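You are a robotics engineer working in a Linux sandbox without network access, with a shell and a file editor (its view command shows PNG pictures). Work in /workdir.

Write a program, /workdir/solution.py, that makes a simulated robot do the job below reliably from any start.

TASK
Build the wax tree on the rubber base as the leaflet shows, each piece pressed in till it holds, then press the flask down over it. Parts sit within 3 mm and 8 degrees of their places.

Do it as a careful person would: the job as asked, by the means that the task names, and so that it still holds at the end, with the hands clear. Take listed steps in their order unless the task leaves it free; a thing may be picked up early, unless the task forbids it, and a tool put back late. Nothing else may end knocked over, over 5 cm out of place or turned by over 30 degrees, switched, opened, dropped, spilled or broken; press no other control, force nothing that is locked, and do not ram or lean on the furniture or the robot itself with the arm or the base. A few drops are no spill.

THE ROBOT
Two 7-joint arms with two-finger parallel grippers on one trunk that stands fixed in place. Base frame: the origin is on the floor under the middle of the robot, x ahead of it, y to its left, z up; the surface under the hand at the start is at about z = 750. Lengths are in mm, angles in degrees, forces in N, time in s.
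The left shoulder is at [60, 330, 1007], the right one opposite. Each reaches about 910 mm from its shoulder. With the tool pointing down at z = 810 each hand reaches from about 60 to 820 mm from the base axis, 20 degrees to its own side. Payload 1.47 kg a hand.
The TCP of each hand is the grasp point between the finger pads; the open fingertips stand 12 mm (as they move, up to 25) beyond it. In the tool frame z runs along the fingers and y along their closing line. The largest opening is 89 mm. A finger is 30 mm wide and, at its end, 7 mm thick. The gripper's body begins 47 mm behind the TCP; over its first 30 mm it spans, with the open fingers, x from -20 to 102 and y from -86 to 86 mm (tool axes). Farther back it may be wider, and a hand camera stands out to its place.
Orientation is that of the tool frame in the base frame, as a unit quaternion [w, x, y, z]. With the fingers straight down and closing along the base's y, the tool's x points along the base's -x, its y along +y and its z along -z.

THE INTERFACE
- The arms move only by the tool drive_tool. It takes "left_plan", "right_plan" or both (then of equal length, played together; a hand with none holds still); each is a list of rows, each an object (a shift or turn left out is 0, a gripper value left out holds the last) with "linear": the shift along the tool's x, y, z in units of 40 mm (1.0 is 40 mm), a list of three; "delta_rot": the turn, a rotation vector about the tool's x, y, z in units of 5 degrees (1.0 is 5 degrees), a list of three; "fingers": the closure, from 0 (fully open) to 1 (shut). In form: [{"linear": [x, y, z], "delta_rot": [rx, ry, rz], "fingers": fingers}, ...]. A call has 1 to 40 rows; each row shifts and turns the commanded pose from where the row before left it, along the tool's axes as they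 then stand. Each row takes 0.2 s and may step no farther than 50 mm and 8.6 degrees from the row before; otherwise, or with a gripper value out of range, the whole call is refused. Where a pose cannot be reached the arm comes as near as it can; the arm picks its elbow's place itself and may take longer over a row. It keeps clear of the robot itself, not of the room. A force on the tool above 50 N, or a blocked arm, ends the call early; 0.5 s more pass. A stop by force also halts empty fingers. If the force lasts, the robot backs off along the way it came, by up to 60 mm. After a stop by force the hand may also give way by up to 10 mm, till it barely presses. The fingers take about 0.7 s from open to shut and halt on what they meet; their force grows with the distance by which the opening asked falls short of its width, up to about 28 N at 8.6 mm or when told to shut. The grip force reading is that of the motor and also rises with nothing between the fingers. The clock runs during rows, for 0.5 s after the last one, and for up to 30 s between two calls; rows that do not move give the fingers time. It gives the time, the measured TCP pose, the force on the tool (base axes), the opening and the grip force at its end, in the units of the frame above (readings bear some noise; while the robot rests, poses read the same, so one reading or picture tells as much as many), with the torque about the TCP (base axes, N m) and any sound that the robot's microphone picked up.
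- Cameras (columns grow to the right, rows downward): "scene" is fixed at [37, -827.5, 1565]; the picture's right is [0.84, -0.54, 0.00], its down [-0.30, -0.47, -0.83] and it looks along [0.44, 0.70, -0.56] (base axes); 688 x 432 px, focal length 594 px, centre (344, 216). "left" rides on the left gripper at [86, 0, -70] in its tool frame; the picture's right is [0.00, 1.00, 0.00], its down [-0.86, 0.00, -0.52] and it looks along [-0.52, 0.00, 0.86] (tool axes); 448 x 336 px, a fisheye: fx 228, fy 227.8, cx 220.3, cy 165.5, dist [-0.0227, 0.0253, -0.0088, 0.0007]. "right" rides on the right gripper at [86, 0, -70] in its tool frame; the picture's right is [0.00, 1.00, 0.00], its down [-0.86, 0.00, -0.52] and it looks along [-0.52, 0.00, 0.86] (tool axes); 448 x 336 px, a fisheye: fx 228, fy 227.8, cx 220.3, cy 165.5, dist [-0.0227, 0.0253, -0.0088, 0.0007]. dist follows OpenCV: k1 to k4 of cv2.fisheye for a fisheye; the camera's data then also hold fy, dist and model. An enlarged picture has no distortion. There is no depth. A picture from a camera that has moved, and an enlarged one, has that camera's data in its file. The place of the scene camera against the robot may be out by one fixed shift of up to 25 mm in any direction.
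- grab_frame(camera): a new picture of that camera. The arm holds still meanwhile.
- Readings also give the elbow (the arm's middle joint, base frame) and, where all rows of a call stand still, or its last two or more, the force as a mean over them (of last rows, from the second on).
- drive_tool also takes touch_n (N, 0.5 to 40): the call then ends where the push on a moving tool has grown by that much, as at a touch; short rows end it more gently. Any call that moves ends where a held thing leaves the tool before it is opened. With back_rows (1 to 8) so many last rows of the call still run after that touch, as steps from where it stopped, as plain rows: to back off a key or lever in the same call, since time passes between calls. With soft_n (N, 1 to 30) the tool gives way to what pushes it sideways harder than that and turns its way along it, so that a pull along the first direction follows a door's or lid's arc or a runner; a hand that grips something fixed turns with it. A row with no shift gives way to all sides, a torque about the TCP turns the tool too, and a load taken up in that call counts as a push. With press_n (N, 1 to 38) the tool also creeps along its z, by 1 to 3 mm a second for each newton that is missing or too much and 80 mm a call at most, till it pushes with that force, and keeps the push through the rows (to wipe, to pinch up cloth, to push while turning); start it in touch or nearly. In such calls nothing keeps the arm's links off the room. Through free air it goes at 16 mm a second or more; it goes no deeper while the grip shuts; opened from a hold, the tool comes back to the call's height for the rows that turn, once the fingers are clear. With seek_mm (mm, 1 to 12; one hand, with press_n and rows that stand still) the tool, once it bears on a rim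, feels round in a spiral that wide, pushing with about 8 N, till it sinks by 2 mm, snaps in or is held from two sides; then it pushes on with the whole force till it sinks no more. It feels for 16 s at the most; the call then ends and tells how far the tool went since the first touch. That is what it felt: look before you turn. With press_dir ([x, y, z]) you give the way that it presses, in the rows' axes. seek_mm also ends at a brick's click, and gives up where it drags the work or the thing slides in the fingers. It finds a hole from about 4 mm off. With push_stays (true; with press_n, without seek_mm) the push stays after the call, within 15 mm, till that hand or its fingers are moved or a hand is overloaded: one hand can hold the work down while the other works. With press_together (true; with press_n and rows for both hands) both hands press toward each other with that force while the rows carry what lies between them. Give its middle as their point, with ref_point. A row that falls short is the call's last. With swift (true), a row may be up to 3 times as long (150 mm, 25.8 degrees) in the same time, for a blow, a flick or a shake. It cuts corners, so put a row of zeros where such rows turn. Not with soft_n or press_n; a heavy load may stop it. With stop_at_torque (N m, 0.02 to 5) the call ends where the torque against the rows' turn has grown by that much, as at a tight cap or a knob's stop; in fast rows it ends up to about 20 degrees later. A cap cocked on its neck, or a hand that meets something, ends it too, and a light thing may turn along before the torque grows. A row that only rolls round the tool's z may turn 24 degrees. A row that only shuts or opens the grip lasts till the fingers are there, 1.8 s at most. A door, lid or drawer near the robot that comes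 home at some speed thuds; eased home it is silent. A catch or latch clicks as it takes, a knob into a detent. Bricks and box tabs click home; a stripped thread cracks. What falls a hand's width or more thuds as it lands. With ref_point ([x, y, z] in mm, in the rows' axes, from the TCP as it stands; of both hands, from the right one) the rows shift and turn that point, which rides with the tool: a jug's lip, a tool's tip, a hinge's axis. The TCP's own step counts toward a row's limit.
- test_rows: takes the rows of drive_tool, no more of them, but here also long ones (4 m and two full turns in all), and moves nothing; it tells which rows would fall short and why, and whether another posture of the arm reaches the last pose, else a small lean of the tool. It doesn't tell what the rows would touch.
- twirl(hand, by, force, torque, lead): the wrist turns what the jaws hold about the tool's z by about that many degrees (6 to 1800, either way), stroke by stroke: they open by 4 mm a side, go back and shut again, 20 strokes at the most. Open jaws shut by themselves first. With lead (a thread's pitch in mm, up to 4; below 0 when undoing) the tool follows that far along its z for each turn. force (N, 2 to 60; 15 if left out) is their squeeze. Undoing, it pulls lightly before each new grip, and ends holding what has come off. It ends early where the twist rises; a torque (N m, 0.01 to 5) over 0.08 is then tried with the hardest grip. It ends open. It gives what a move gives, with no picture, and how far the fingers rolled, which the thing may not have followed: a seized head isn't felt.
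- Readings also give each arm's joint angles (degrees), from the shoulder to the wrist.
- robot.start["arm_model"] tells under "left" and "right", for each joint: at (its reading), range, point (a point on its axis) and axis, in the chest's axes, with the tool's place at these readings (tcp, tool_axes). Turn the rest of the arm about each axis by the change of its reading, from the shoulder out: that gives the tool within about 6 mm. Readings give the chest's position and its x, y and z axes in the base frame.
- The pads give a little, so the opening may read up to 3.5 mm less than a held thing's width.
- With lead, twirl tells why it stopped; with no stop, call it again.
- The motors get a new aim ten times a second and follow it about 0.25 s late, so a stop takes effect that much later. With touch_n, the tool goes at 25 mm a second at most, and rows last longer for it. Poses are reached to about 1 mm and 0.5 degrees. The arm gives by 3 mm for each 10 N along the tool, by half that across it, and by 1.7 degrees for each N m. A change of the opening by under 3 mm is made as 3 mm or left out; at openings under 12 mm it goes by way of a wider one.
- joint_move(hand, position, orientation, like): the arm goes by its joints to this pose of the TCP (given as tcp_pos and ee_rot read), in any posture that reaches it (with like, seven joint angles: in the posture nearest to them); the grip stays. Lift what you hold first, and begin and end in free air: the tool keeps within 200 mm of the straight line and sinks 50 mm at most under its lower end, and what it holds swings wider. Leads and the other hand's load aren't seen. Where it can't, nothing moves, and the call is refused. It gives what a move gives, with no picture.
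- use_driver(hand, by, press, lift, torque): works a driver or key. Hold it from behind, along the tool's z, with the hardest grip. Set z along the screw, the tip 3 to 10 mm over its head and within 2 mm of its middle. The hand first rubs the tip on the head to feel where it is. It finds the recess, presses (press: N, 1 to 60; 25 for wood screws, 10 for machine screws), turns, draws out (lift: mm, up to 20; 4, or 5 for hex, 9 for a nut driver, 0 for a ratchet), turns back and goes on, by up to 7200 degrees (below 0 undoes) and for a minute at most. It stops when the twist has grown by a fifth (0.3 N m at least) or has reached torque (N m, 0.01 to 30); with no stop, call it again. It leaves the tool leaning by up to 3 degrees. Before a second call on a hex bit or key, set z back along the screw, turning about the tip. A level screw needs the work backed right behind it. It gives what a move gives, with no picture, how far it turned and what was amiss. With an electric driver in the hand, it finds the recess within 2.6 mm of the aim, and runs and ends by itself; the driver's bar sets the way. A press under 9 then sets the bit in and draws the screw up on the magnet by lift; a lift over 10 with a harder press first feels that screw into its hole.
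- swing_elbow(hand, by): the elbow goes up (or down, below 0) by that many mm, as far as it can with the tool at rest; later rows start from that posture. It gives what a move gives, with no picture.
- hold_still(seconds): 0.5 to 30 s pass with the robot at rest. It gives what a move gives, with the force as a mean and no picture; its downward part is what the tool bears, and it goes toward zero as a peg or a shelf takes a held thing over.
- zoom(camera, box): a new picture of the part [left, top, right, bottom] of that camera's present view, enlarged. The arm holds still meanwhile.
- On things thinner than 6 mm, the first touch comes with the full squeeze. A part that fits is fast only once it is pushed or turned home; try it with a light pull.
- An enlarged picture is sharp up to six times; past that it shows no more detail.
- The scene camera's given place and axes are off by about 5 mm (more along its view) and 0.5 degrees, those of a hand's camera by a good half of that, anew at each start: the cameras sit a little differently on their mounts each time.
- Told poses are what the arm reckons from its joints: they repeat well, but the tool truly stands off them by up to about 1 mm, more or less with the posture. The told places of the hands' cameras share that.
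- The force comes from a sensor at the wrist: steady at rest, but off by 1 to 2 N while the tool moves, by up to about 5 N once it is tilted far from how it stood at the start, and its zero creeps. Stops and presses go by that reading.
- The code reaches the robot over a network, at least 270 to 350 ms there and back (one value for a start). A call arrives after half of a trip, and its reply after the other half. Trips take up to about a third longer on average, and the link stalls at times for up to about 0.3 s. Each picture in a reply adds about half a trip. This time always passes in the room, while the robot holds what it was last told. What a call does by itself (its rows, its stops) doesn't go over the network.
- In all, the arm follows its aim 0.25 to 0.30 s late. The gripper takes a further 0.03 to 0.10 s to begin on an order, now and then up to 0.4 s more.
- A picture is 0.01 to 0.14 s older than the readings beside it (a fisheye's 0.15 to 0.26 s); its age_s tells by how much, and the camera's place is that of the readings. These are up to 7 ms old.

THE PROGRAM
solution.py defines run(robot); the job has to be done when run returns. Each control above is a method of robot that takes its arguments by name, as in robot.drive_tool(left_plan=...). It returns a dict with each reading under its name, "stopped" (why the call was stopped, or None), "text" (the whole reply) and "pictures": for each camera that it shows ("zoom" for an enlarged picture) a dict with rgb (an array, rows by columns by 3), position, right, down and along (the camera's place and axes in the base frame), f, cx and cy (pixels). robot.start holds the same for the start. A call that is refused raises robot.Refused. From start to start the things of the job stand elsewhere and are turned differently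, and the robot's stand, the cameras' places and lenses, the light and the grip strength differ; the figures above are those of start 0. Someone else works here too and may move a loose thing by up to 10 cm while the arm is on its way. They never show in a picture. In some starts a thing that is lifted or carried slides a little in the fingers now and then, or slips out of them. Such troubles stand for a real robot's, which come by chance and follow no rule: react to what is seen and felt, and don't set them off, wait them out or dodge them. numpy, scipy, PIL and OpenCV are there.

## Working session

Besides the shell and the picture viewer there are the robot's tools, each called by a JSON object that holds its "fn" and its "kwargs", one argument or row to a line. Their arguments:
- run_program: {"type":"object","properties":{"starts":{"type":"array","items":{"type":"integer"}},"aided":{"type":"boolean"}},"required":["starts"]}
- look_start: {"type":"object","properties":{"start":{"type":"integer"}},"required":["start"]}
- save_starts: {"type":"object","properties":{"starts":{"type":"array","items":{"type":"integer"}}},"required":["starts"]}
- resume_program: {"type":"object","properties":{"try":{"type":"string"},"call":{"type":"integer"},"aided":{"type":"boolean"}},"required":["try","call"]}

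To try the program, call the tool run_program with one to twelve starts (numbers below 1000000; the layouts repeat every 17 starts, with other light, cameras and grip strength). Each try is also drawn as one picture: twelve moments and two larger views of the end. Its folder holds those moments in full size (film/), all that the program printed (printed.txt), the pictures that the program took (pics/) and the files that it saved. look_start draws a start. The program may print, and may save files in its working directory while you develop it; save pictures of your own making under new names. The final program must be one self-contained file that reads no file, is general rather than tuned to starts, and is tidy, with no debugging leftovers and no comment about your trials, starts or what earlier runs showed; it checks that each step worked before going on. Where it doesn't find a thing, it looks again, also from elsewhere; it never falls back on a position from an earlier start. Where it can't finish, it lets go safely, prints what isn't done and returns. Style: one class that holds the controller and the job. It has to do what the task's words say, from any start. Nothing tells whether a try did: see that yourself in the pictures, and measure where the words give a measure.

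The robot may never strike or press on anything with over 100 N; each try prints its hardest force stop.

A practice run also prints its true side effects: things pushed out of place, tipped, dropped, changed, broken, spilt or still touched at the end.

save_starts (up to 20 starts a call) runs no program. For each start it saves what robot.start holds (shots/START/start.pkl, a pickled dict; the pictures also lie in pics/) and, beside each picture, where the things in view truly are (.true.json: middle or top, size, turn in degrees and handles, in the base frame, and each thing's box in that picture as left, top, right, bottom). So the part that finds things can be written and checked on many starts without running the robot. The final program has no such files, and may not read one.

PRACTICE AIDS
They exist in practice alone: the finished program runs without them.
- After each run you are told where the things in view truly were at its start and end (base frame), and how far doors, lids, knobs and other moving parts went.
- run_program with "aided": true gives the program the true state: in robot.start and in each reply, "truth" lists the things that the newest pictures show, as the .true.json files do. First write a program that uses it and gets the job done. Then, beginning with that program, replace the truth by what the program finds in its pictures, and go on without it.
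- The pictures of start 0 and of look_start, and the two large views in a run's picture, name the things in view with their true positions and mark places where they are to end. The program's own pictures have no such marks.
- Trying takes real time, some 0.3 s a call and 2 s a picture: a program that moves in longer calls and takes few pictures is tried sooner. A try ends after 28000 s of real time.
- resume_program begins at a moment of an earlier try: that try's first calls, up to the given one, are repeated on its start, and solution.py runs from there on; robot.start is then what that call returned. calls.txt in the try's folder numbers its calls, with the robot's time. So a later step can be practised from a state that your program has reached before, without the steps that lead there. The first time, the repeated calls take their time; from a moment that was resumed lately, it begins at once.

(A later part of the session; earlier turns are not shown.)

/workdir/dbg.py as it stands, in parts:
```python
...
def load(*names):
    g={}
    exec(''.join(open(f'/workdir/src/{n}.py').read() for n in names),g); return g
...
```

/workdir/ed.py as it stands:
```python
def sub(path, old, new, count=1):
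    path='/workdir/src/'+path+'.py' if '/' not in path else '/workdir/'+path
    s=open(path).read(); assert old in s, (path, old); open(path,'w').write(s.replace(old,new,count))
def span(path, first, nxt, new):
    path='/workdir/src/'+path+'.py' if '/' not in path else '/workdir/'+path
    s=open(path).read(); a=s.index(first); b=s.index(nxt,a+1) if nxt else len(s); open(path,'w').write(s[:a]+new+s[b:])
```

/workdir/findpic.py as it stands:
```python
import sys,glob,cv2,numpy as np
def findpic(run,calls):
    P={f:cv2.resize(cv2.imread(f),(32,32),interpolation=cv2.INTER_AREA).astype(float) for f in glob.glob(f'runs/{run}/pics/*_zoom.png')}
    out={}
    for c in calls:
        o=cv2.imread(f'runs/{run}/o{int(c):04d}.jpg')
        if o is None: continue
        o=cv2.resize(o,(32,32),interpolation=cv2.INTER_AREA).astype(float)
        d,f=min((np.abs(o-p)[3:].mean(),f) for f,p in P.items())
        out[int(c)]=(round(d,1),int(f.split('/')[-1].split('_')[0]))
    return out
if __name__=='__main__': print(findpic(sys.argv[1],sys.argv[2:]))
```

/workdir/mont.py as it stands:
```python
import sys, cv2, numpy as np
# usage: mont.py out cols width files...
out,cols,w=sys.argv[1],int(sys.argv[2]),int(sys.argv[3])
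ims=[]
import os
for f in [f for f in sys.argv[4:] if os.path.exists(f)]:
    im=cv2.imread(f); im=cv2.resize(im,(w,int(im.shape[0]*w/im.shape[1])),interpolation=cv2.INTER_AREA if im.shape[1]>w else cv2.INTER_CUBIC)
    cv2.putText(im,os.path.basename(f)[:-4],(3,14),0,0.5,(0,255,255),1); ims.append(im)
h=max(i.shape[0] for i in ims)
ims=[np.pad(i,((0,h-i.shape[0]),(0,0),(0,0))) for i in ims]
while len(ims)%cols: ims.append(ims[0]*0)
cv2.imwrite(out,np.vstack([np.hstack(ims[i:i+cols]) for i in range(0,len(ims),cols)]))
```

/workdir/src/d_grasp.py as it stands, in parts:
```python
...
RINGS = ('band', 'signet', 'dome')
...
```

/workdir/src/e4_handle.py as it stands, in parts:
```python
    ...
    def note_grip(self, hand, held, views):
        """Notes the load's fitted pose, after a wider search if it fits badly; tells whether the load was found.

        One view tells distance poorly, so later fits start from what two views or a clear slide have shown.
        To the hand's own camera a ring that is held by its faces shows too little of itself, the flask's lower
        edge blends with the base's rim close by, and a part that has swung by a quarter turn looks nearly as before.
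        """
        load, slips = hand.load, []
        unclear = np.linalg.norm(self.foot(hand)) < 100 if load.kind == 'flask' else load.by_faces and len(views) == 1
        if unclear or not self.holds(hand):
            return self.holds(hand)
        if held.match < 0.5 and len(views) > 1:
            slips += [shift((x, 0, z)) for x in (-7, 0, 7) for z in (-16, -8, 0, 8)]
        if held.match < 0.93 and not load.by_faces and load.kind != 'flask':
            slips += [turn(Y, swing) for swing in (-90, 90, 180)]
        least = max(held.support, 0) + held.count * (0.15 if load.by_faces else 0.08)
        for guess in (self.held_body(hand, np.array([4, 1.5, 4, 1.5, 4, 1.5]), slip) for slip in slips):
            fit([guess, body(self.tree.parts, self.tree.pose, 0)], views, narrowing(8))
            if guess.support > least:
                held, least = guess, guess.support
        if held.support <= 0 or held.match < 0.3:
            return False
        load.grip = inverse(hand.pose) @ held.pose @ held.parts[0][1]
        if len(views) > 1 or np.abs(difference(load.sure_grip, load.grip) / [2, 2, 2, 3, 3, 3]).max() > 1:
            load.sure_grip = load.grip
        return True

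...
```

```bash
cd /workdir && cat src/e3_plan.py src/e5_job.py
```

```text
    # ------------------------------------------------------------ planning

    def plan(self, thing, goals, choose=grasps):
        """The best hand and grasp to take a thing from where it lies to one of the goal poses; None if there is none."""
        ways = choose(thing)
        if not (ways and len(goals)):
            return None
        tools = np.array([way.tool for way in ways])
        others, own = self.obstacles(without=thing), apply(thing.pose, thing.shape.skin)
        room = self.swept_room([shift(rise * Z) @ tools @ shift(-back * Z) for back, rise in ((0, 0), (15, 0), (35, 0), (45, 40))], ways[0].opening, np.vstack([others, own]))
        usable = np.flatnonzero((room > LEAST_ROOM) & (clearance(tools, ways[0].width + 2, own) > 0))
        options, snags = [], self.snags_at(middle(thing))
        for hand in self.hands if len(usable) else []:
            taking, comfort = self.working_postures(hand, tools[usable])
            merit = np.array([ways[index].merit for index in usable]) + room_merit(room[usable])
            merit += self.random.uniform(0, min(1.5 * snags, 4), len(merit))
            option = self.placing(hand, thing.kind, inverse(thing.pose) @ tools[usable], ways[0].width, goals, others, merit, comfort)
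            if option:
                options.append(Record(**vars(option), grasp=ways[usable[option.index]], choose=choose,
                                      taking=taking[option.index], room=room[usable[option.index]]))
        return max(options, key=lambda option: option.merit + 1.5 * option.hand.side + self.random.uniform(0, 4 * snags), default=None)

    def snags_at(self, spot):
        """How often something has failed at a spot; the more often, the more the next plan is left to chance."""
        return sum(np.linalg.norm(spot - other) < 25 for other in self.snags)

    def placing(self, hand, kind, holds, width, goals, points, merit=(0,), comfort=(90,)):
        """The best of the ways to bring a part, with the tool at one of these holds on it, to one of the goals."""
        hold, goal = (index.ravel() for index in np.indices((len(holds), len(goals))))
        places = goals[goal] @ holds[hold]
        fitting = (places[:, 2, 2] < 0.05) & (places[:, 2, 0] > -0.55) & (np.take(comfort, hold) >= LEAST_EASE)
        hold, goal, places = hold[fitting], goal[fitting], places[fitting]
        if not len(places):
            return None
        room = self.swept_room([places, shift(12 * Z) @ places, places @ shift(-15 * Z)], release_opening(width), points)
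        merit = np.take(merit, hold) + room_merit(room)
        ranked = np.flatnonzero(room > LEAST_ROOM)
        ranked = ranked[np.argsort(-merit[ranked], kind='stable')]
        for batch in (ranked[first:first + 120] for first in range(0, len(ranked), 120)):
            joints, easy = self.working_postures(hand, places[batch], 170 if kind == 'flask' else 70)
            easy = np.minimum(easy, np.take(comfort, hold[batch]))
            total = np.where(easy >= LEAST_EASE, merit[batch] + 0.3 * np.minimum(easy, 15), -np.inf)
            if np.isfinite(total.max()):
                best = batch[total.argmax()]
                return Record(hand=hand, index=hold[best], goal=goals[goal[best]], putting=joints[total.argmax()],
                              merit=total.max(), there=room[best], comfort=easy[total.argmax()])
        return None

    def swept_room(self, stages, opening, points):
        """The least room that each tool pose has over the stages of its way."""
        least = np.full(len(stages[0]), np.inf)
        for tools in stages:
            free = least > 0
            if free.any():
                least[free] = np.minimum(least[free], self.room(tools[free], opening, points))
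        return least

    def working_postures(self, hand, tools, rise=70):
        """Postures for these poses, and their ease there and a little higher up."""
        joints, comfort = postures(hand.arm, tools, self.wall)
        higher, reached = solve_arm(hand.arm, shift(rise * Z) @ tools, joints, 12)
        return joints, np.minimum(comfort, np.where(reached, ease(hand.arm, higher, self.wall), -1000))

    def ease_of_taking(self, tools, opening, points):
        """For each tool pose how easily one of the hands gets there."""
        comfort = np.max([self.working_postures(hand, tools)[1] for hand in self.hands], axis=0)
        return np.minimum(comfort, 10 * self.room(tools, opening, points))

    def ease_from_above(self, spot, yaws):
        """For each yaw how easily a hand comes down on a spot with its fingers closing along that yaw."""
        pitches = np.array([0, 15, 30] * 2)
        tools = np.array([shift(spot) @ turn(Z, yaw + side) @ turn(Y, pitch) @ turn(Y, 180)
                          for yaw in yaws for side, pitch in zip([90] * 3 + [-90] * 3, pitches)])
        comfort = np.max([self.working_postures(hand, tools)[1] + 2 * hand.side for hand in self.hands], axis=0)
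        comfort = np.minimum(comfort, self.room(tools, 20, np.zeros((1, 3)), 30))
        return (np.minimum(comfort, 15).reshape(len(yaws), -1) - 0.1 * pitches).max(axis=1)

    def best_heading(self):
        """The heading of the tree that is nearest to the leaflet's and has all its cups within easy reach."""
        yaws = np.arange(-90, 90, 10)
        comfort = np.min([self.ease_from_above(apply(self.tree.pose, cup + 135 * Z), yaws) for cup in CUPS], axis=0)
        return yaws[np.argmax(comfort - 0.03 * np.abs(yaws))]

    def seat(self, number):
        """The pose, on the base, of the part of that number."""
        bearer, place = SEATS[number]
        return self.tree.parts[bearer][1] @ shift(place)

    def seats(self, number, period):
        """The poses of a part in the seat of that number, turned by each multiple of the period."""
        return np.array([self.tree.pose @ self.seat(number) @ turn(Z, yaw) for yaw in range(0, 360, period)])

    def rests(self, kind, number, least_room):
        """The poses in which a part may be left loosely in a seat, to be taken again from above with that much room."""
        goals = shift((8 if kind == 'stem' else 2.2) * Z) @ self.seats(number, 15)
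        if kind not in RINGS:
            return goals
        ways = top_grasps(thing_at(kind, shift(LOOSE * Z), 0), *FACES[kind], (90,), (0,), (0, -4, 4, -8, 8))
        tools, points = (self.seats(number, 15)[:, None] @ np.array([way.tool for way in ways])).reshape(-1, 4, 4), self.obstacles()
        taking, leaving = (self.room(tools, opening, points).reshape(len(goals), -1)
                           for opening in (ways[0].opening, release_opening(ways[0].width)))
        home = np.where(goals[:, :3, 0] @ goals[0, :3, 0] > 0, 0, len(goals) // 2)
        comfort = self.ease_from_above(goals[0, :3, 3] + 45 * Z, [heading(goal[:3, 0]) for goal in goals])
        return goals[(comfort >= min(comfort.max() - 2, 8)) & np.any((taking > least_room) & (leaving[home] > min(least_room, 1)), axis=1)]

    def routes(self, thing):
        """The moves that bring a thing on, the best first: their aim, seat, grasps and goal poses."""
        kind, number = thing.kind, len(self.tree.parts)
        if stands(thing):
            homes = self.seats(number, max(thing.shape.period, 15))
            if thing.seat == number:
                yield 'home', number, grasps, homes[[np.argmax(homes[:, :3, 0] @ thing.pose[:3, 0])]]
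            yield 'home', number, grasps, homes
        if thing.seat:
            return
        if self.snags_at(middle(thing)) % 3 == 2 and not stands(thing):
            yield 'table', None, rough_grasps, self.free_places(thing)
        spares = [later for later in range(len(SEATS) - 1, number, -1) if SEATS[later][0] == SEATS[number][0] and kind in RINGS]
        seats = [number] * (kind != 'flask') + [later for later in spares if BUILD_ORDER[later] in RINGS]
        for least_room, seat in itertools.product((1.6, LEAST_ROOM) if kind in RINGS else (0,), seats):
            for choose in [grasps] + [rough_grasps] * bool(stands(thing)):
                yield 'seat', seat, choose, self.rests(kind, seat, least_room)
        if not (kind in RINGS and stands(thing)):
            for choose in (grasps, rough_grasps, end_grasps):
                yield 'table', None, choose, self.free_places(thing)

    def route(self, thing):
        """The plan for a thing's next move; None if it has none.  A ring or the stem may first have to be laid flat or drawn out."""
        ring, snags, sweep = thing.kind in RINGS, self.snags_at(middle(thing)), None
        fallen = not (thing.seat or stands(thing) and self.on_board(thing)) if ring else thing.kind == 'stem' and not stands(thing)
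        if fallen and ring and on_edge(thing):
            sweep = self.plan_topple(thing) if snags % 2 == stands(thing) else None
        elif fallen and ring and snags % 3 == 2:
            sweep = self.plan_drag(thing)
        if sweep:
            return sweep
        for aim, seat, choose, goals in self.routes(thing):
            plan = self.plan(thing, goals, choose)
            if plan:
                return Record(**vars(plan), aim=aim, seat=seat, goals=goals)
        if fallen:
            return self.plan_topple(thing) if ring and on_edge(thing) else self.plan_drag(thing)
        return None

    def plan_sweep(self, tools, way, sinking, points):
        """The best hand and pose to take the shut fingers along a way, after sinking by so much; None if there is none."""
        room = self.swept_room([shift(part * way + rise * Z) @ tools for part in np.linspace(0, 1, 5) for rise in (0, 30, 60)], 0, points)
        options = []
        for hand in self.hands:
            joints, comfort = self.working_postures(hand, tools)
            comfort = np.minimum(comfort, self.working_postures(hand, shift(way) @ tools)[1])
            options += [Record(aim='drag', hand=hand, tool=tools[index], way=way, sinking=sinking, taking=joints[index],
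                               merit=room_merit(room[index]) + 0.3 * min(comfort[index], 15))
                        for index in np.flatnonzero((room > -1) & (comfort >= LEAST_EASE))]
        return max(options, key=lambda option: option.merit, default=None)

    def plan_topple(self, ring):
        """A sweep that lays flat a ring that stands on its edge; None if there is none."""
        plans = [self.plan_sweep(shift(-way / 2) @ pushers(ring), way, 0, self.obstacles(without=ring))
                 for way in (side * 40 * unit(ring.pose[:3, 0] * [1, 1, 0]) for side in (1, -1))]
        return max(filter(None, plans), key=lambda plan: plan.merit, default=None)

    def plan_drag(self, thing):
        """A sweep that drags a lying ring, or rolls the stem, to where there is more room; None if there is none."""
        points = self.obstacles(without=thing)
        yaws = heading(thing.pose[:3, 2]) + np.array([90, -90]) if thing.kind == 'stem' else range(0, 360, 15)
        ways = np.array([apply(turn(Z, yaw), length * X) for yaw in yaws for length in (40, 70, 100, 140, 180)])
        paths = apply(thing.pose, RING_CENTRE * Z) + ways[:, None] * np.linspace(0, 1, 25)[:, None]
        gaps = self.gaps(paths, points)
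        clear = (gaps.min(axis=1) > min(gaps[0, 0] - 1, 20)) & (paths[:, -1, 0] > min(self.near_edge(), paths[0, 0, 0]))
        ways, ends = ways[clear], paths[clear, -1]
        merit = [np.mean(self.ease_of_taking(shift(end + 20 * Z) @ DOWNWARD, 28, points) > LEAST_EASE)
                 - np.linalg.norm(end[:2] - WORK_SPOT) / 500 - np.linalg.norm(way) / 1000 for way, end in zip(ways, ends)]
        plans = (self.plan_sweep(hooks(thing, way), way, HOOKING.get(thing.kind, 10), points) for way in ways[np.argsort(merit)[::-1]])
        return next(filter(None, plans), None)

    def near_edge(self):
        """The least x at which the table is sure to bear a thing."""
        return max(MAP[board_cells(self.wood)][:, 0].min(initial=520) + 30, 380)

    def gaps(self, spots, points):
        """How far spots on the table are from the points and from the leaflet's foot."""
        if self.leaflet is not None:
            points = np.vstack([points, apply(self.leaflet, np.linspace(-Y, Y, 200) * LEAFLET_WIDTH / 2)])
        return cKDTree(points[:, :2]).query(spots[..., :2])[0]

    def free_places(self, thing):
        """Poses of a thing as it lies, or of the flask on end, on clear spots of the table where it is easy to take."""
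        points = self.obstacles(without=thing)
        spots = np.array([(x, y, TABLE) for x in np.arange(self.near_edge(), min(660, self.front), 20) for y in range(-200, 330, 20)])
        merit = np.minimum(self.gaps(spots, points), 85) - 0.05 * np.linalg.norm(spots[:, :2] - WORK_SPOT, axis=1)
        merit[np.linalg.norm((spots - middle(thing))[:, :2], axis=1) < 30] -= 25
        poses = FLASK_ENDS if thing.kind == 'flask' else [shift([*-middle(thing)[:2], -lowest(thing)]) @ thing.pose]
        goals = []
        for _ in range(3):
            spot = spots[merit.argmax()]
            merit[np.linalg.norm(spots - spot, axis=1) < 70] = -np.inf
            goals += [shift(spot) @ turn(Z, yaw) @ pose for yaw in range(0, 360, 30) for pose in poses]
        goals = np.array(goals)
        if thing.kind == 'flask' or stands(thing):
            return goals
        grasp = max(grasps(thing), key=lambda grasp: grasp.merit - 5 * grasp.tool[2, 0])
        comfort = self.ease_of_taking(goals @ inverse(thing.pose) @ grasp.tool, grasp.opening, points)
        return goals[comfort >= min(comfort.max(), 10)]

    # ------------------------------------------------------------ the job

    def still_seated(self, thing):
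        """Whether a thing is in the seat where it was left; the tree is sought anew if the last look left doubt."""
        if thing.kind != 'flask':
            if min(thing.match, self.tree.match) > TREE_MATCH:
                return True
            self.search_tree(self.hands)
        for hand in self.hands:
            self.park(self.other(hand))
            if self.overlook(hand, middle(thing), aside=130) and self.sight_thing(hand, thing, 2):
                return True
        return False

    def seen_again(self, thing):
        """A thing of the same kind, freshly seen from close by where the map has this one; None if there is none."""
        kind, spot, known = thing.kind, middle(thing), self.things
        for hand in self.hands[::1 if spot[1] > -80 else -1]:
            self.park(self.other(hand))
            if self.overlook(hand, spot, aside=130 * (kind == 'flask')):
                for size in (420,) if kind == 'flask' else (190, 420):
                    self.refresh(self.look(hand, spot, size), flask=kind == 'flask')
                    seen = [other for other in self.things if other.kind == kind and not any(other is old for old in known)]
                    if seen:
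                        return min(seen, key=lambda other: np.linalg.norm(middle(other) - spot))
                break
        return None

    def locate(self, kind):
        """The handiest loose thing of that kind; None, and it is taken off the map, if it isn't where the map has it."""
        thing = min((thing for thing in self.things if thing.kind == kind),
                    key=lambda thing: (not thing.seat, self.snags_at(middle(thing)), np.linalg.norm(middle(thing)[:2] - WORK_SPOT)))
        found = (thing if self.still_seated(thing) else None) if thing.seat else self.seen_again(thing)
        if not found:
            self.things = [other for other in self.things if other is not thing]
            self.snags.append(middle(thing))
        return found

    def carry(self, hand, plan):
        """Lifts the load and brings it to a goal of the plan; tells whether it got there."""
        places = inverse(self.tree.pose) @ np.array([plan.goal, *plan.goals])
        for _ in range(4):
            if not self.lift(hand):
                return False
            if self.tree.match <= TREE_MATCH and plan.aim != 'table' and not self.search_tree([self.other(hand), hand]):
                return False
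            self.park(self.other(hand))
            load, goals = hand.load, self.tree.pose @ places
            way = self.placing(hand, load.kind, inverse(load.sure_grip)[None], load.width, goals, self.obstacles())
            if not way and np.abs(difference(load.first_grip, load.grip)).max() > 5:
                return False
            goal, joints = (way.goal, way.putting) if way else (goals[0], plan.putting)
            if plan.aim == 'table':
                return self.set_down(hand, goal, joints)
            if self.insert(hand, plan.seat, goal, joints):
                return True
        self.lift(hand)
        return False

    def move(self, thing, plan):
        """Carries out one move of a thing; tells whether that went as planned."""
        hand, number = plan.hand, len(self.tree.parts)
        if plan.aim == 'drag':
            return self.drag(thing, plan)
        if not self.pick(thing, plan):
            return False
        sits_well = angle_between(thing.pose[:3, 2], Z) < 3 and not self.snags_at(middle(thing)) % 2
        in_seat = thing.seat == number and (self.snapped or sits_well)
        if not (in_seat and self.twist(hand, plan.goal) or self.snapped or self.carry(hand, plan)):
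            return False
        return plan.aim == 'table' or self.leave_in_seat(hand, plan)

    def leave_in_seat(self, hand, plan):
        """Lets go of the load in its seat, pressed home if that is the aim; tells whether it stays as planned."""
        kind, seat = hand.load.kind, self.seat(plan.seat)
        part = thing_at(kind, upright(hand.pose @ hand.load.grip, apply(self.tree.pose @ seat, LOOSE * Z)), 1)
        part.seat, part.parts = plan.seat, [(sunk(part.shape, DEPTHS[kind] * ('tier' not in kind)), np.eye(4))]
        if plan.aim == 'home' and kind != 'flask':
            self.press(hand, plan.seat)
        self.release(hand)
        if kind == 'flask':
            self.press_flask(hand)
        self.things.append(part)
        there = any(self.sight_thing(hand, part, doubt) for doubt in (1, 4))
        if not (self.snapped and plan.aim == 'home'):
            return there and plan.aim == 'seat'
        self.things.pop()
        yaw = heading(part.pose[:3, 0]) - heading(self.tree.pose[:3, 0])
        self.tree.parts.append((part.parts[0][0], upright(turn(Z, wrapped(yaw, part.shape.period)), seat[:3, 3])))
        return True

    def start_tree(self, base):
        self.things = [thing for thing in self.things if thing is not base]
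        self.tree = body([(SHAPES['base'], np.eye(4))], shift([*base.pose[:2, 3], TABLE]), 1)
        self.tree.pose, self.tree.match = self.tree.pose @ turn(Z, self.best_heading()), base.match

    def mapped(self, kind):
        return any(thing.kind == kind for thing in self.things)

    def seek(self, kind):
        """Surveys the table, once more if need be; tells whether a thing of that kind has shown."""
        for _ in range(2):
            self.survey()
            if self.mapped(kind):
                return True
        return False

    def add_part(self):
        """Puts the next part in its place; tells whether it is home."""
        left, kind, snags, self.snapped = len(self.wanted()), self.wanted()[0], len(self.snags), False
        for _ in range(ATTEMPTS):
            if len(self.snags) > snags + 1 or not self.mapped(kind):
                snags = len(self.snags)
                if not self.seek(kind):
                    return False
            thing = self.locate(kind)
            if thing and kind == 'base':
                self.start_tree(thing)
            elif thing:
                plan = self.route(thing)
                if not (plan and self.move(thing, plan)):
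                    self.snags.append(middle(thing))
                    if plan:
                        self.recover(plan.hand)
            if len(self.wanted()) < left:
                self.things = [thing for thing in self.things if thing.kind in self.wanted()]
                return True
        return False

    def build(self):
        """Does the job as far as it can be done, and leaves the hands empty and clear."""
        while self.wanted() and self.add_part():
            pass
        for hand in self.hands:
            self.park(hand)
        if self.wanted():
            print('Not done; still to be put in:', ', '.join(self.wanted()))
        else:
            print('The tree is built and the flask is pressed down over it.')


def run(robot):
    WaxTreeBuilder(robot).build()
```

```bash
cd /workdir && cat src/d_arm.py dev/harness.py; cat lg.sh bad.sh sh.sh res.sh mk.sh
```

```text
# ---------------------------------------------------------------- gripper and arm

FULL_OPENING = 88.8
# The fingers go to smaller openings than this by way of a wider one.
LEAST_OPENING = 12.5
# Shut fingers that are farther apart than this have something between them.
EMPTY = 1.8
FINGER_HALF_WIDTH = 16.0
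CAMERA = frame(np.c_[Y, unit([-0.8558, 0, -0.5174]), unit([-0.5174, 0, 0.8558])], (86.2, 0, -70))
HAND_BALLS = np.array([(0, 0, -260, 65), (0, 0, -190, 65), (0, 0, -120, 65), (88, 0, -85, 42),
                       (0, 45, -45, 40), (0, -45, -45, 40), (0, 40, 0, 25), (0, -40, 0, 25)])


def fingertip(opening):
    """How far the fingertips stand beyond the TCP; they swing on 55 mm links."""
    return np.sqrt(55 ** 2 - (opening / 2 - 8.93) ** 2) - 30.04


def finger_shape(opening):
    """The two fingers' ends as a hand camera sees them."""
    tip, pieces = fingertip(opening), []
    for half, corner, short, inner, outer in ((15, 4, 0.7, 0.25, 1), (17.2, 4, 1.2, 1, 6.4), (9.4, 9.4, 7.2, 6.4, 13.4)):
        rim = [(half - corner + corner * np.cos(a), tip - short - corner + corner * np.sin(a))
               for a in np.linspace(0, np.pi / 2, 5)] + [(half, tip - 36)]
        slab = np.array([(side * x, opening / 2 + y, z) for side in (1, -1) for x, z in rim for y in (inner, outer)])
        pieces += [slab, slab * [1, -1, 1]]
    return solid('black', pieces, skin=np.zeros((0, 3)))


def gripper_boxes(opening):
    """Boxes (low, high) round the +y half of the hand, the finger first; the bulky ones have room to spare."""
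    tip, gap = fingertip(opening), opening / 2
    return np.array([
        [(-FINGER_HALF_WIDTH, gap, tip - 48), (FINGER_HALF_WIDTH, gap + 6.5, tip)],
        [(-6, gap, tip - 48), (6, gap + 13.4, tip - 6.5)],
        [(-9.5, gap, tip - 48), (9.5, gap + 13.4, tip - 10)],
        [(-20, gap, -55), (20, gap + 24, tip - 34)],
        [(-14, 0, -85), (14, gap + 52, -18)],
        [(-28, 0, -100), (30, 56, -42)],
        [(-66, 0, -135), (0, 26, -66)],
        [(-46, 0, -160), (46, 54, -80)],
        [(62, 0, -112), (116, 26, -52)],
        [(0, 0, -160), (95, 14, -90)],
        [(-58, 0, -305), (58, 58, -145)]], float)


def hand_screens(tool, opening, count=None):
    """The first so many of the hand's boxes, from the fingers back, as screens that hide what lies behind them."""
    boxes = gripper_boxes(opening)[:count]
    boxes[4, 0, 1], boxes[5, 1] = opening / 2, (20, 90, -47)
    boxes += np.array([[-0.7], [0.7]])
    return [(tool, np.minimum(*box * side), np.maximum(*box * side)) for box in boxes for side in ([1, 1, 1], [1, -1, 1])]


def clearance(tools, opening, points, most=15.0):
    """For each tool pose the least distance from the hand to the points; below zero where they meet."""
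    boxes = gripper_boxes(opening)
    middles, halves = np.float32(boxes.mean(axis=1)), np.float32(boxes[:, 1] - boxes[:, 0]) / 2
    points = np.float32(points)
    least = np.full(len(tools), most)
    for index, tool in enumerate(np.float32(tools)):
        local = (points - tool[:3, 3]) @ tool[:3, :3]
        local[:, 1] = np.abs(local[:, 1])
        near = (local[:, 2] < 25 + most) & (local[:, 1] < opening / 2 + 60 + most) & (np.abs(local[:, 0] - 25) < 91 + most)
        if near.any():
            beyond = np.abs(local[near, None] - middles) - halves
            distance = np.linalg.norm(np.maximum(beyond, 0), axis=2) + np.minimum(beyond.max(axis=2), 0)
            least[index] = min(most, distance.min())
    return least


def hand_corners(tools, opening, first=0):
    """The corners of the hand's boxes, from the given box on, for each tool pose."""
    corners = np.vstack([box_corners((low[0], -high[1], low[2]), high) for low, high in gripper_boxes(opening)[first:]])
    return corners @ tools[:, :3, :3].transpose(0, 2, 1) + tools[:, None, :3, 3]


def grip_pose(spot, closing, pointing, opening, depth, across=0.0):
    """The tool pose that has the spot between the pads: so deep behind the tips, so far off their middle."""
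    pointing = unit(pointing - closing * (pointing @ closing))
    side = np.cross(closing, pointing)
    return frame(np.c_[side, closing, pointing], spot - across * side - (fingertip(opening) - depth) * pointing)


def gaze_pose(eye, azimuth, elevation):
    """The tool pose that puts the hand's camera at a place, upright and looking down by the elevation."""
    return shift(eye) @ turn(Z, azimuth) @ turn(Y, elevation) @ frame(np.c_[-Y, -Z, X]) @ inverse(CAMERA)


def rows_through(poses, step):
    """The rows of a plan that leads along straight lines from the first pose through the others, so many mm at a time."""
    rows = []
    for pose, target in zip(poses, poses[1:]):
        change = difference(pose, target)
        count = int(max(np.linalg.norm(change[:3]) / step, np.linalg.norm(change[3:]) / 7)) + 1
        for done in range(count):
            along, about = (change / count).reshape(2, 3) @ nudged(pose, change * done / count)[:3, :3]
            rows.append({'linear': (along / 40).tolist(), 'delta_rot': (about / 5).tolist()})
    return rows


def read_arm(start, side):
    model = start['arm_model'][side]
    chest = frame(np.array(start['chest axes']).T, start['chest position'])
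    axes = np.array(model['axis']) @ chest[:3, :3].T
    limits = np.array(model['range']) + [20, -20]
    limits[1], limits[3] = (-100, 100), (28, 172)
    return Record(zero=np.array(model['at']), limits=limits, points=apply(chest, model['point']),
                  axes=axes / np.linalg.norm(axes, axis=1)[:, None],
                  tool=chest @ frame(Rotation.from_matrix(np.array(model['tool_axes']).T).as_matrix(), model['tcp']))


def arm_chain(arm, joints):
    """For rows of joint angles: a point on each joint's axis, the axes, and the tool's pose."""
    count = len(joints)
    rotation, origin = np.tile(np.eye(3), (count, 1, 1)), np.zeros((count, 3))
    points, axes = np.zeros((2, count, 7, 3))
    for k, angle in enumerate(np.radians(joints - arm.zero).T):
        points[:, k], axes[:, k] = rotation @ arm.points[k] + origin, rotation @ arm.axes[k]
        cross = np.cross(np.eye(3), arm.axes[k])
        rotation = rotation @ (np.eye(3) + np.sin(angle)[:, None, None] * cross
                               + (1 - np.cos(angle))[:, None, None] * (cross @ cross))
        origin = points[:, k] - rotation @ arm.points[k]
    tools = np.tile(np.eye(4), (count, 1, 1))
    tools[:, :3, :3], tools[:, :3, 3] = rotation @ arm.tool[:3, :3], rotation @ arm.tool[:3, 3] + origin
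    return points, axes, tools


def arm_balls(arm, joints):
    """For rows of joint angles the middles of balls that enclose the arm and its hand, and their radii."""
    points, _, tools = arm_chain(arm, joints)
    links = [np.linspace(points[:, start], points[:, end], 5, axis=1) for start, end in ((1, 3), (3, 4))]
    hand = HAND_BALLS[:, :3] @ tools[:, :3, :3].transpose(0, 2, 1) + tools[:, None, :3, 3]
    return np.concatenate([*links, hand], axis=1), np.r_[[75] * 10, HAND_BALLS[:, 3]]


def solve_arm(arm, tools, seeds, rounds=30):
    """Joint angles near the seeds for each tool pose, and whether they reach it.  The last joint may overrun."""
    joints = np.array(seeds, float)
    freedom = np.array([1, 1, 0.3, 1, 1, 1])
    for _ in range(rounds):
        points, axes, now = arm_chain(arm, joints)
        miss = np.c_[tools[:, :3, 3] - now[:, :3, 3], 250 * (tools[:, :3, 2] - now[:, :3, 2])]
        slope = np.concatenate([np.cross(axes, now[:, None, :3, 3] - points),
                                250 * np.cross(axes, now[:, None, :3, 2])], axis=2)[:, :6] * freedom[:, None]
        step = np.linalg.solve(slope @ slope.transpose(0, 2, 1) + 100 * np.eye(6), slope @ miss[..., None])[..., 0]
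        step = np.degrees(step) * freedom
        joints[:, :6] += step * np.minimum(1, 20 / (np.abs(step).max(axis=1, keepdims=True) + 1e-9))
        joints[:, :6] = np.clip(joints[:, :6], *arm.limits[:6].T)
    _, axes, now = arm_chain(arm, joints)
    have, want = now[:, :3, 0], tools[:, :3, 0]
    joints[:, 6] += np.degrees(np.arctan2(np.sum(np.cross(have, want) * axes[:, 6], axis=1), np.sum(have * want, axis=1)))
    return joints, np.linalg.norm(miss, axis=1) < 2


def ease(arm, joints, wall):
    """How comfortable postures are: about the degrees left to the nearest limit, less near the table, the wall or a shoulder."""
    points = arm_chain(arm, joints)[0]
    margin = np.minimum(joints - arm.limits[:, 0], arm.limits[:, 1] - joints).min(axis=1)
    elbow, wrist = points[:, 3], points[:, 5]
    own, other = (np.linalg.norm(wrist[:, :2] - arm.points[0, :2] * [1, side], axis=1) for side in (1, -1))
    room = np.min([elbow[:, 2] - 1050, wrist[:, 2] - TABLE - 95, wall - 135 - elbow[:, 1], wall - 95 - wrist[:, 1],
                   own - 150, other - 280], axis=0)
    return np.minimum(np.minimum(margin, room / 2), 25) - 0.02 * (np.abs(joints[:, 2]) + np.abs(joints[:, 4]))


def postures(arm, tools, wall):
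    """The most comfortable elbow-up posture for each tool pose, and its ease (far below zero if out of reach)."""
    toward = tools[:, :3, 3] - 200 * tools[:, :3, 2] - arm.points[0]
    bearing = np.sign(arm.axes[0, 2]) * np.degrees(np.arctan2(toward[:, 1], toward[:, 0]))
    starts = np.array([(-0.6 * swivel, 10, swivel, 110, roll, 40, 0) for swivel in (-45, 0, 45) for roll in (-70, 0, 70)])
    seeds = starts + bearing[:, None, None] * np.eye(7)[0]
    joints, reached = solve_arm(arm, np.repeat(tools, len(starts), axis=0), seeds.reshape(-1, 7))
    joints[:, 6] = wrapped(joints[:, 6])
    comfort = np.where(reached, ease(arm, joints, wall), -1000).reshape(len(tools), -1)
    return joints.reshape(len(tools), -1, 7)[np.arange(len(tools)), comfort.argmax(axis=1)], comfort.max(axis=1)




import time, pickle, traceback, sys
np.set_printoptions(precision=1, suppress=True, linewidth=170)
LOG = open('log.txt', 'w'); LOG2 = open('log2.txt', 'w')
STATE = Record(t=0, n=0, truth=[], pics=0, save=True, calls=0, depth=0)
def say(*a):
    print('[%d %.0f]' % (STATE.calls, STATE.t) + ' ' * STATE.depth, *a, file=LOG); LOG.flush()
def overlay_save(view, placed, tag, back=0):
    k = 2
    im = cv2.resize(view.rgb[:, :, ::-1].copy(), None, fx=k, fy=k, interpolation=cv2.INTER_CUBIC)
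    for o in (outlines(view, placed) if placed else []):
        if len(o[0]):
            for u, v in project(view, o[0])[0]: cv2.circle(im, (int((u + .5) * k), int((v + .5) * k)), 1, (255, 255, 0), -1)
    cv2.putText(im, tag, (130, 28), 0, .9, (0, 255, 255), 2)
    cv2.imwrite('o%04d.jpg' % (STATE.calls + back), im, [1, 85])
def watch(robot):
    for name in ('drive_tool', 'joint_move', 'zoom', 'grab_frame', 'hold_still', 'swing_elbow'):
        def wrap(f, name=name):
            def g(**k):
                try: r = f(**k)
                except robot.Refused as e:
                    say('!! REFUSED', name, str(e)[:300]); raise
                STATE.calls += 1; STATE.splits = 0; STATE.t = r.get('time_s', STATE.t); STATE.last = r
                print(STATE.calls, name, *['%s %s o%s F%s M%s' % (h[0], r[h + '_tcp_pos'], r[h + '_opening'], r[h + '_contact_force'], r[h + '_moment']) for h in ('left', 'right') if h + '_tcp_pos' in r and (h + '_plan' in k or k.get('hand') == h)], k.get('press_n', ''), file=LOG2, flush=True)
                if r.get('truth'): STATE.truth = r['truth']
                if r.get('stopped'):
                    s = r['stopped']; say(*(('touch', s[11:17]) if 'as much as was asked' in s else ('!! stopped', name, s[:160])))
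                if k.get('seek_mm'): say('SEEK', r['text'][:r['text'].find('time_s')][-300:].replace('\n', ' '))
                for line in r.get('text', '').split('\n'):
                    if 'sound' in line.lower() or 'heard' in line.lower(): say(line[:200], k.get('press_n', ''), [(x, r[x]) for x in r if 'hear' in x or 'sound' in x])
                return r
            return g
        setattr(robot, name, wrap(getattr(robot, name)))
def describe(t):
    return '%s %s tilt %.0f s%.2f m%.2f' % (t.kind, middle(t), angle_between(t.pose[:3, 2], Z), t.score, t.match)
_fit = fit
def fit(bodies, views, reaches=(3, 2, 1.2, 0.7, 0.5)):
    who = sys._getframe(1).f_code.co_name
    if who == 'fit_tree': who = sys._getframe(2).f_code.co_name
    before = [b.pose for b in bodies]
    _fit(bodies, views, reaches)
    if who == 'note_grip': LOG2.write('guess m%.2f s%.0f %s' % (bodies[0].match, bodies[0].support, (difference(before[0], bodies[0].pose).reshape(2, 3) @ bodies[0].axes).ravel()) + '\n')
    elif who not in ('recognise', 'calibrate', 'search_tree', 'find_base') and any(b.doubt.any() for b in bodies):
        if STATE.save:
            for k, v in enumerate(views): overlay_save(v, [(s, b.pose @ p) for b in bodies for s, p in b.parts], who, k + 1 - len(views))
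        say('fit', who, *['| m%.2f n%d s%.0f %s' % (b.match, b.count, b.support, ' '.join('%.1f' % x for x in (difference(p, b.pose).reshape(2, 3) @ b.axes).ravel())) for b, p in zip(bodies, before) if b.doubt.any()])
def trace(b, *names):
    for name in names:
        def wrap(f, name=name):
            def g(*a, **k):
                t = time.time(); STATE.depth += 1; r = f(*a, **k); STATE.depth -= 1
                h = [x for x in a if any(x is y for y in b.hands)] or [x.hand for x in a if hasattr(x, 'hand')]
                extra = '%s %s o%.1f F%s' % (h[0].name[0], h[0].pose[:3, 3], h[0].opening, h[0].force) if h else ''
                if h and h[0].load and b.tree and name in ('lower', 'press', 'sits'):
                    extra += ' tip%s' % (inverse(b.tree.pose) @ h[0].pose @ h[0].load.grip)[:3, 3]
                if name == 'watch': w = b.other(a[0]); extra = '%s eye %s' % (w.station, (w.pose @ CAMERA)[:3, 3] - (a[1] @ a[0].load.grip)[:3, 3])
                if name == 'survey': extra = 'missing %d wall %.0f front %.0f' % (len(b.wanted()) - len(b.things), b.wall, b.front)
                if name == 'locate' and r: extra = describe(r)
                if name.startswith('press') and not b.snapped: extra += ' !! no snap'
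                if name == 'route':
                    extra = a[0].kind + ('' if r is None else ' drag %s %s' % (r.hand.name, r.way) if r.aim == 'drag' else ' %s %s %s %s room %.1f %.1f ease %.0f z%s take%s put%s' % (r.aim, r.seat, r.choose.__name__, r.hand.name, r.room, r.there, r.comfort, (r.goal @ inverse(a[0].pose) @ r.grasp.tool)[:3, 2], np.int32(r.taking), np.int32(r.putting)))
                say(name, '!! False' if r is not None and not isinstance(r, Record) and not r and name not in ('lower', 'twist') else r if isinstance(r, (bool, np.bool_, str, type(None))) else '', extra, '(%.0fs)' % (time.time() - t))
                return r
            return g
        setattr(b, name, wrap(getattr(b, name)))
def checkpoints(b):
    def wrap(f):
        def g(*a):
            if len(b.snags) >= globals().get('MOST_SNAGS', 14): raise RuntimeError('snags')
            pickle.dump({k: v for k, v in vars(b).items() if k != 'robot' and not callable(v)}, open('state_%d.pkl' % STATE.calls, 'wb'))
            say('=== part', len(b.tree.parts) if b.tree else 0, a[0]); return f(*a)
        return g
    b.locate = wrap(b.locate)
def grips(b):
    def wrap(f):
        def g(hand, held, views):
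            before = hand.load.grip; r = f(hand, held, views); d = difference(before, hand.load.grip)
            if held.match < 0.5 or not r or np.abs(d / [2, 2, 2, 6, 6, 6]).max() > 1: say('GRIP', r if r else '!! lost', 'm%.2f' % held.match, d)
            return r
        return g
    b.note_grip = wrap(b.note_grip)
TRACED = 'route locate survey pick lift twist insert press lower set_down move search_tree recover still_seated sits watch drag press_flask'.split()
def run(robot):
    watch(robot)
    try:
        if 'RESUME' in globals():
            b = object.__new__(WaxTreeBuilder); vars(b).update(pickle.loads(RESUME[1])); b.robot = robot; STATE.calls = RESUME[0]
        else: b = WaxTreeBuilder(robot)
        trace(b, *[n for n in TRACED if hasattr(b, n)]); checkpoints(b); grips(b)
        if 'experiment' in globals(): experiment(b)
        else: b.build()
        h = b.hands[0]; c = apply(b.tree.pose, 90 * Z)
        if b.overlook(h, c, aside=130): b.look(h, c, 300)
    except Exception:
        say('!! ERROR', 'snags' if 'Error: snags' in traceback.format_exc() else traceback.format_exc()[-700:])
    say('END')
#!/bin/bash
# ./lg.sh RUN -> compact log
grep -v "fit \|touch row\|lower \|lift True\|pick True\|insert True\|=== \|heard: snap\|twist True\|press None.*tip.*] (" /workdir/runs/$1/log.txt | cut -c1-${2:-190}
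#!/bin/bash
# ./bad.sh RUN [context] -> only the trouble lines
grep -B${2:-0} "!!\|survey\|route None" /workdir/runs/$1/log.txt | grep -v "^--" | cut -c1-${3:-170}
#!/bin/bash
# ./sh.sh RUN cols width call... -> v/m.jpg
cd /workdir; r=$1; c=$2; w=$3; shift 3; f=""; for n in "$@"; do f="$f $(printf runs/$r/o%04d.jpg $n)"; done; python3 mont.py v/m.jpg $c $w $f
#!/bin/bash
# ./res.sh RUN CALL [dev file] -> solution.py that resumes from that checkpoint
cd /workdir; ./mk.sh dev/harness.py $3
python3 - <<P >> solution.py
import base64,zlib
print("import base64,zlib\nRESUME=($2,zlib.decompress(base64.b64decode(%r)))"%base64.b64encode(zlib.compress(open('runs/$1/state_$2.pkl','rb').read())))
P
#!/bin/bash
# ./mk.sh [dev file]  -> solution.py
cd /workdir; cat src/*.py "$@" > solution.py
```

```bash
cd /workdir && cat > /tmp/e.py <<'E'
from ed import *
sub('e4_handle',"if held.match < 0.93 and not load.by_faces and load.kind != 'flask':","if held.match < 0.93 and load.kind in RINGS and not (load.by_faces or load.sunk):")
sub('e4_handle',"and a part that has swung by a quarter turn","and a ring that has swung by a quarter turn")
E
PYTHONPATH=.:$PYTHONPATH python3 /tmp/e.py; ./lg.sh 046_start44 170 | awk -F'[][ ]' '$2>=825' | head -70
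```

```text
[840 1687] move True l [701.6  69.1 906.9] o13.7 F[ 0.  -0.7  0.1] (20s)
[845 1695] locate  dome [832.3  75.9 754.6] tilt 80 s0.94 m1.00 (4s)
[845 1695] route  dome drag left [-127.3  127.3    0. ] (20s)
[853 1736]  drag True l [698.2 218.5 814.1] o0.0 F[-0.1 -0.2 -0.3] (13s)
[853 1736] move True l [698.2 218.5 814.1] o0.0 F[-0.1 -0.2 -0.3] (13s)
[859 1744] locate  dome [812.   97.9 758. ] tilt 68 s0.65 m0.78 (7s)
[859 1744] route None dome (13s)
[863 1758] locate  dome [807.7 101.7 758.4] tilt 66 s0.67 m0.76 (7s)
[863 1758] route None dome (13s)
[892 1808] survey None missing 0 wall 540 front 855 (76s)
[895 1836] locate  dome [808.  101.5 758.3] tilt 67 s0.70 m0.81 (8s)
[895 1836] route None dome (13s)
[900 1849] locate None  (5s)
[929 1894] survey None missing 0 wall 540 front 854 (52s)
[932 1922] locate  dome [808.2 100.9 758.4] tilt 66 s0.72 m0.84 (8s)
[932 1922] route None dome (6s)
[936 1933] locate  dome [808.8 100.5 758. ] tilt 68 s0.54 m0.59 (4s)
[936 1933] route None dome (8s)
[970 1991] survey None missing 0 wall 538 front 855 (50s)
[975 2024] locate  dome [810.5  98.1 758. ] tilt 68 s0.57 m0.66 (10s)
[975 2024] route None dome (7s)
[980 2040] locate  dome [811.   98.4 758.2] tilt 67 s0.62 m0.63 (6s)
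[980 2040] route None dome (5s)
[1014 2097] survey None missing 0 wall 540 front 854 (49s)
[1018 2128] locate  dome [809.3  98.9 758. ] tilt 68 s0.63 m0.68 (9s)
[1018 2128] route None dome (6s)
[1022 2143] locate  dome [807.6 101.  758.1] tilt 67 s0.70 m0.68 (6s)
[1022 2143] route None dome (5s)
[1051 2191] survey None missing 0 wall 540 front 855 (40s)
[1054 2218] locate  dome [811.2  98.4 758.2] tilt 67 s0.62 m0.62 (8s)
[1054 2218] route None dome (5s)
[1058 2229] locate  dome [808.6  99.8 758. ] tilt 68 s0.58 m0.58 (4s)
[1058 2229] route None dome (6s)
[1089 2282] survey None missing 0 wall 540 front 855 (40s)
[1093 2311] locate  dome [808.8  99.  758. ] tilt 68 s0.63 m0.71 (7s)
[1093 2311] route None dome (5s)
[1098 2324] locate  dome [808.6 100.9 758.1] tilt 68 s0.53 m0.60 (4s)
[1098 2324] route None dome (4s)
[1129 2376] survey None missing 0 wall 540 front 854 (39s)
[1129 2376] !! ERROR snags
[1129 2376] END
```

```bash
cd /workdir && ls runs/046_start44/o08[4-9]* runs/046_start44/state_8* | tr '\n' ' '; cat replay.py; cat bench.py; cat st.py
```

```text
runs/046_start44/o0840.jpg runs/046_start44/state_820.pkl runs/046_start44/state_840.pkl runs/046_start44/state_853.pkl runs/046_start44/state_859.pkl runs/046_start44/state_892.pkl runs/046_start44/state_895.pkl from dbg import *
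import glob, json, os
G=loadall(); globals().update(G)
np.set_printoptions(precision=2,suppress=True,linewidth=160)
def state(run,n=None):
    f=f'runs/{run}/state_{n}.pkl' if n else sorted(glob.glob(f'runs/{run}/state_*.pkl'),key=os.path.getmtime)[0]
    b=object.__new__(WaxTreeBuilder); vars(b).update(pickle.load(open(f,'rb'))); return b
def view_of(run,num,hand,opening=88.8):
    f=f'runs/{run}/pics/{num:03d}_zoom'; p=json.load(open(f+'.json')); p['rgb']=cv2.imread(f+'.png')[:,:,::-1].copy()
    told=frame(Rotation.from_matrix(np.c_[p['right'],p['down'],p['along']]).as_matrix(),p['position'])
    v=make_view(p,told@hand.mount,hand.balance); v.tool=told@inverse(CAMERA); screen_off(v,hand_screens(v.tool,opening,6)); return v
from dbg import *
import time
G=loadall(); globals().update(G)
MAPS=pickle.load(open('maps.pkl','rb'))
def builder(n):
    b=WaxTreeBuilder(Record(start=pickle.load(open(f'shots/{n}/start.pkl','rb')))); m=MAPS[n]
    b.things=[thing_at(k,P,1) for k,P in m['things']]; b.wood=m['wood'].copy(); b.leaflet=m['leaflet']; b.wall=m['wall']
    base=[t for t in b.things if t.kind=='base'][0]; b.things=[t for t in b.things if t is not base]
    b.tree=body([(SHAPES['base'],np.eye(4))],base.pose,1)
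    if b.leaflet is not None: b.front=apply(b.leaflet,[(0,-210,0),(0,210,0)])[:,0].min()-50
    return b
import pickle,sys,glob,re,numpy as np
from dbg import *
G=loadall(); globals().update(G)
run=sys.argv[1]
for n in sys.argv[2:]:
    s=pickle.load(open(f'runs/{run}/state_{n}.pkl','rb'))
    print(n,'wall',s['wall'],'front %.0f'%s['front'],'tree',None if s['tree'] is None else (s['tree'].pose[:2,3].round(1),round(heading(s['tree'].pose[:3,0]),1)),'; '.join('%s %s t%.0f s%.2f'%(t.kind,np.int32(middle(t)),angle_between(t.pose[:3,2],Z),t.score) for t in s['things']))
```

```bash
cd /workdir && python3 findpic.py 046_start44 844 845 858 859 863; ls runs/046_start44 | grep -v "^o0" | tr '\n' ' '; awk '$1>=845 && $1<=854' runs/046_start44/log2.txt | cut -c1-150; awk -F'[][ ]' '$2>=845 && $2<=853' runs/046_start44/log.txt | cut -c1-200
```

```text
{}
calls.txt film film.png log.txt log2.txt pics printed.txt solution.py state_1014.pkl state_1018.pkl state_1051.pkl state_1054.pkl state_1089.pkl state_1093.pkl state_128.pkl state_147.pkl state_191.pkl state_234.pkl state_277.pkl state_320.pkl state_363.pkl state_38.pkl state_406.pkl state_42.pkl state_424.pkl state_464.pkl state_509.pkl state_547.pkl state_593.pkl state_612.pkl state_652.pkl state_68.pkl state_692.pkl state_743.pkl state_763.pkl state_778.pkl state_820.pkl state_840.pkl state_853.pkl state_859.pkl state_892.pkl state_895.pkl state_929.pkl state_932.pkl state_970.pkl state_975.pkl 845 zoom 
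846 drive_tool l [712.8, 120.3, 982.9] o88.5 F[0.2, -0.4, -0.4] M[0.0, -0.02, 0.0] 
847 joint_move l [720.5, 101.1, 985.2] o88.5 F[0.0, -0.9, -0.5] M[-0.05, -0.04, 0.04] 
848 drive_tool l [720.5, 101.0, 985.1] o0.0 F[0.1, -1.0, -0.6] M[-0.06, -0.05, 0.03] 
849 drive_tool l [826.8, 90.5, 896.7] o0.0 F[0.5, -0.5, -0.1] M[-0.04, 0.01, -0.03] 
850 drive_tool l [827.3, 91.1, 807.4] o0.0 F[0.4, -0.4, -0.3] M[-0.07, -0.02, -0.02] 
851 drive_tool l [828.1, 90.3, 782.7] o0.0 F[0.7, -0.6, 0.4] M[-0.1, -0.03, -0.02] 
852 drive_tool l [698.5, 218.4, 783.8] o0.0 F[0.4, -0.6, -0.3] M[-0.06, -0.01, -0.01] 
853 drive_tool l [698.2, 218.5, 814.1] o0.0 F[-0.1, -0.2, -0.3] M[-0.07, -0.04, 0.01] 
854 drive_tool l [697.3, 217.9, 992.1] o0.0 F[0.4, -0.5, -0.7] M[-0.09, -0.03, -0.01] 
[845 1695] locate  dome [832.3  75.9 754.6] tilt 80 s0.94 m1.00 (4s)
[845 1695] route  dome drag left [-127.3  127.3    0. ] (20s)
[851 1726]    touch row 29
[851 1726]   lower True l [828.1  90.3 782.7] o0.0 F[ 0.7 -0.6  0.4] (2s)
[853 1736]  drag True l [698.2 218.5 814.1] o0.0 F[-0.1 -0.2 -0.3] (13s)
[853 1736] move True l [698.2 218.5 814.1] o0.0 F[-0.1 -0.2 -0.3] (13s)
[853 1736] === part 14 dome[ WARN:0@1.687] global loadsave.cpp:275 findDecoder imread_('runs/046_start44/o0844.jpg'): can't open/read file: check file path/integrity
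[ WARN:0@1.687] global loadsave.cpp:275 findDecoder imread_('runs/046_start44/o0845.jpg'): can't open/read file: check file path/integrity
[ WARN:0@1.687] global loadsave.cpp:275 findDecoder imread_('runs/046_start44/o0858.jpg'): can't open/read file: check file path/integrity
[ WARN:0@1.687] global loadsave.cpp:275 findDecoder imread_('runs/046_start44/o0859.jpg'): can't open/read file: check file path/integrity
[ WARN:0@1.687] global loadsave.cpp:275 findDecoder imread_('runs/046_start44/o0863.jpg'): can't open/read file: check file path/integrity
```

```bash
cd /workdir && cat findpic.py; ls runs/046_start44/pics | tail -150 | grep png | tr '\n' ' ' | cut -c1-1500; sed -n 843,866p runs/046_start44/calls.txt | cut -c1-140
```

```text
import sys,glob,cv2,numpy as np
def findpic(run,calls):
    P={f:cv2.resize(cv2.imread(f),(32,32),interpolation=cv2.INTER_AREA).astype(float) for f in glob.glob(f'runs/{run}/pics/*_zoom.png')}
    out={}
    for c in calls:
        o=cv2.imread(f'runs/{run}/o{int(c):04d}.jpg')
        if o is None: continue
        o=cv2.resize(o,(32,32),interpolation=cv2.INTER_AREA).astype(float)
        d,f=min((np.abs(o-p)[3:].mean(),f) for f,p in P.items())
        out[int(c)]=(round(d,1),int(f.split('/')[-1].split('_')[0]))
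    return out
if __name__=='__main__': print(findpic(sys.argv[1],sys.argv[2:]))
715_zoom.png 722_zoom.png 727_zoom.png 728_zoom.png 730_zoom.png 731_zoom.png 733_zoom.png 734_zoom.png 736_zoom.png 737_zoom.png 739_zoom.png 740_zoom.png 743_zoom.png 744_zoom.png 748_zoom.png 757_zoom.png 764_zoom.png 766_zoom.png 771_zoom.png 774_zoom.png 780_zoom.png 781_zoom.png 783_zoom.png 784_zoom.png 786_zoom.png 787_zoom.png 789_zoom.png 790_zoom.png 792_zoom.png 793_zoom.png 797_zoom.png 798_zoom.png 801_zoom.png 812_zoom.png 814_zoom.png 821_zoom.png 828_zoom.png 842_zoom.png 848_zoom.png 850_zoom.png 855_zoom.png 858_zoom.png 866_zoom.png 867_zoom.png 869_zoom.png 870_zoom.png 872_zoom.png 873_zoom.png 876_zoom.png 877_zoom.png 880_zoom.png 891_zoom.png 893_zoom.png 900_zoom.png 905_zoom.png 919_zoom.png 920_zoom.png 924_zoom.png 931_zoom.png 935_zoom.png 941_zoom.png 945_zoom.png 950_zoom.png 954_zoom.png 957_zoom.png 961_zoom.png 962_zoom.png 969_zoom.png 973_zoom.png 979_zoom.png 983_zoom.png 987_zoom.png 991_zoom.png 995_zoom.png 999_zoom.png 
843 1693.7 s drive_tool
844 1695.4 s drive_tool
845 1695.7 s zoom
846 1707.8 s drive_tool
847 1710.3 s joint_move
848 1712.2 s drive_tool
849 1714.2 s drive_tool
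850 1718.8 s drive_tool
851 1725.5 s drive_tool
852 1734.0 s drive_tool
853 1736.4 s drive_tool
854 1738.8 s drive_tool
855 1740.5 s joint_move
856 1742.4 s drive_tool
857 1744.1 s drive_tool
858 1744.4 s zoom
859 1745.1 s zoom
860 1752.5 s drive_tool
861 1756.2 s joint_move
862 1757.9 s drive_tool
863 1758.2 s zoom
864 1764.5 s drive_tool
865 1767.1 s joint_move
866 1768.6 s drive_tool
```

```bash
cd /workdir && cat > zp.py <<'E'
import sys,glob,re
def zp(run,calls):
    z=[int(l.split()[0]) for l in open(f'runs/{run}/calls.txt') if l.split()[-1]=='zoom']
    p=sorted(int(f.split('/')[-1].split('_')[0]) for f in glob.glob(f'runs/{run}/pics/*_zoom.png'))
    assert len(z)==len(p),(len(z),len(p))
    return [p[z.index(int(c))] for c in calls]
if __name__=='__main__':
    print(' '.join('runs/%s/pics/%03d_zoom.png'%(sys.argv[1],n) for n in zp(sys.argv[1],sys.argv[2:])))
E
python3 mont.py v/m.jpg 4 400 $(python3 zp.py 046_start44 845 858 859 863)
```

```text
(no output)
```

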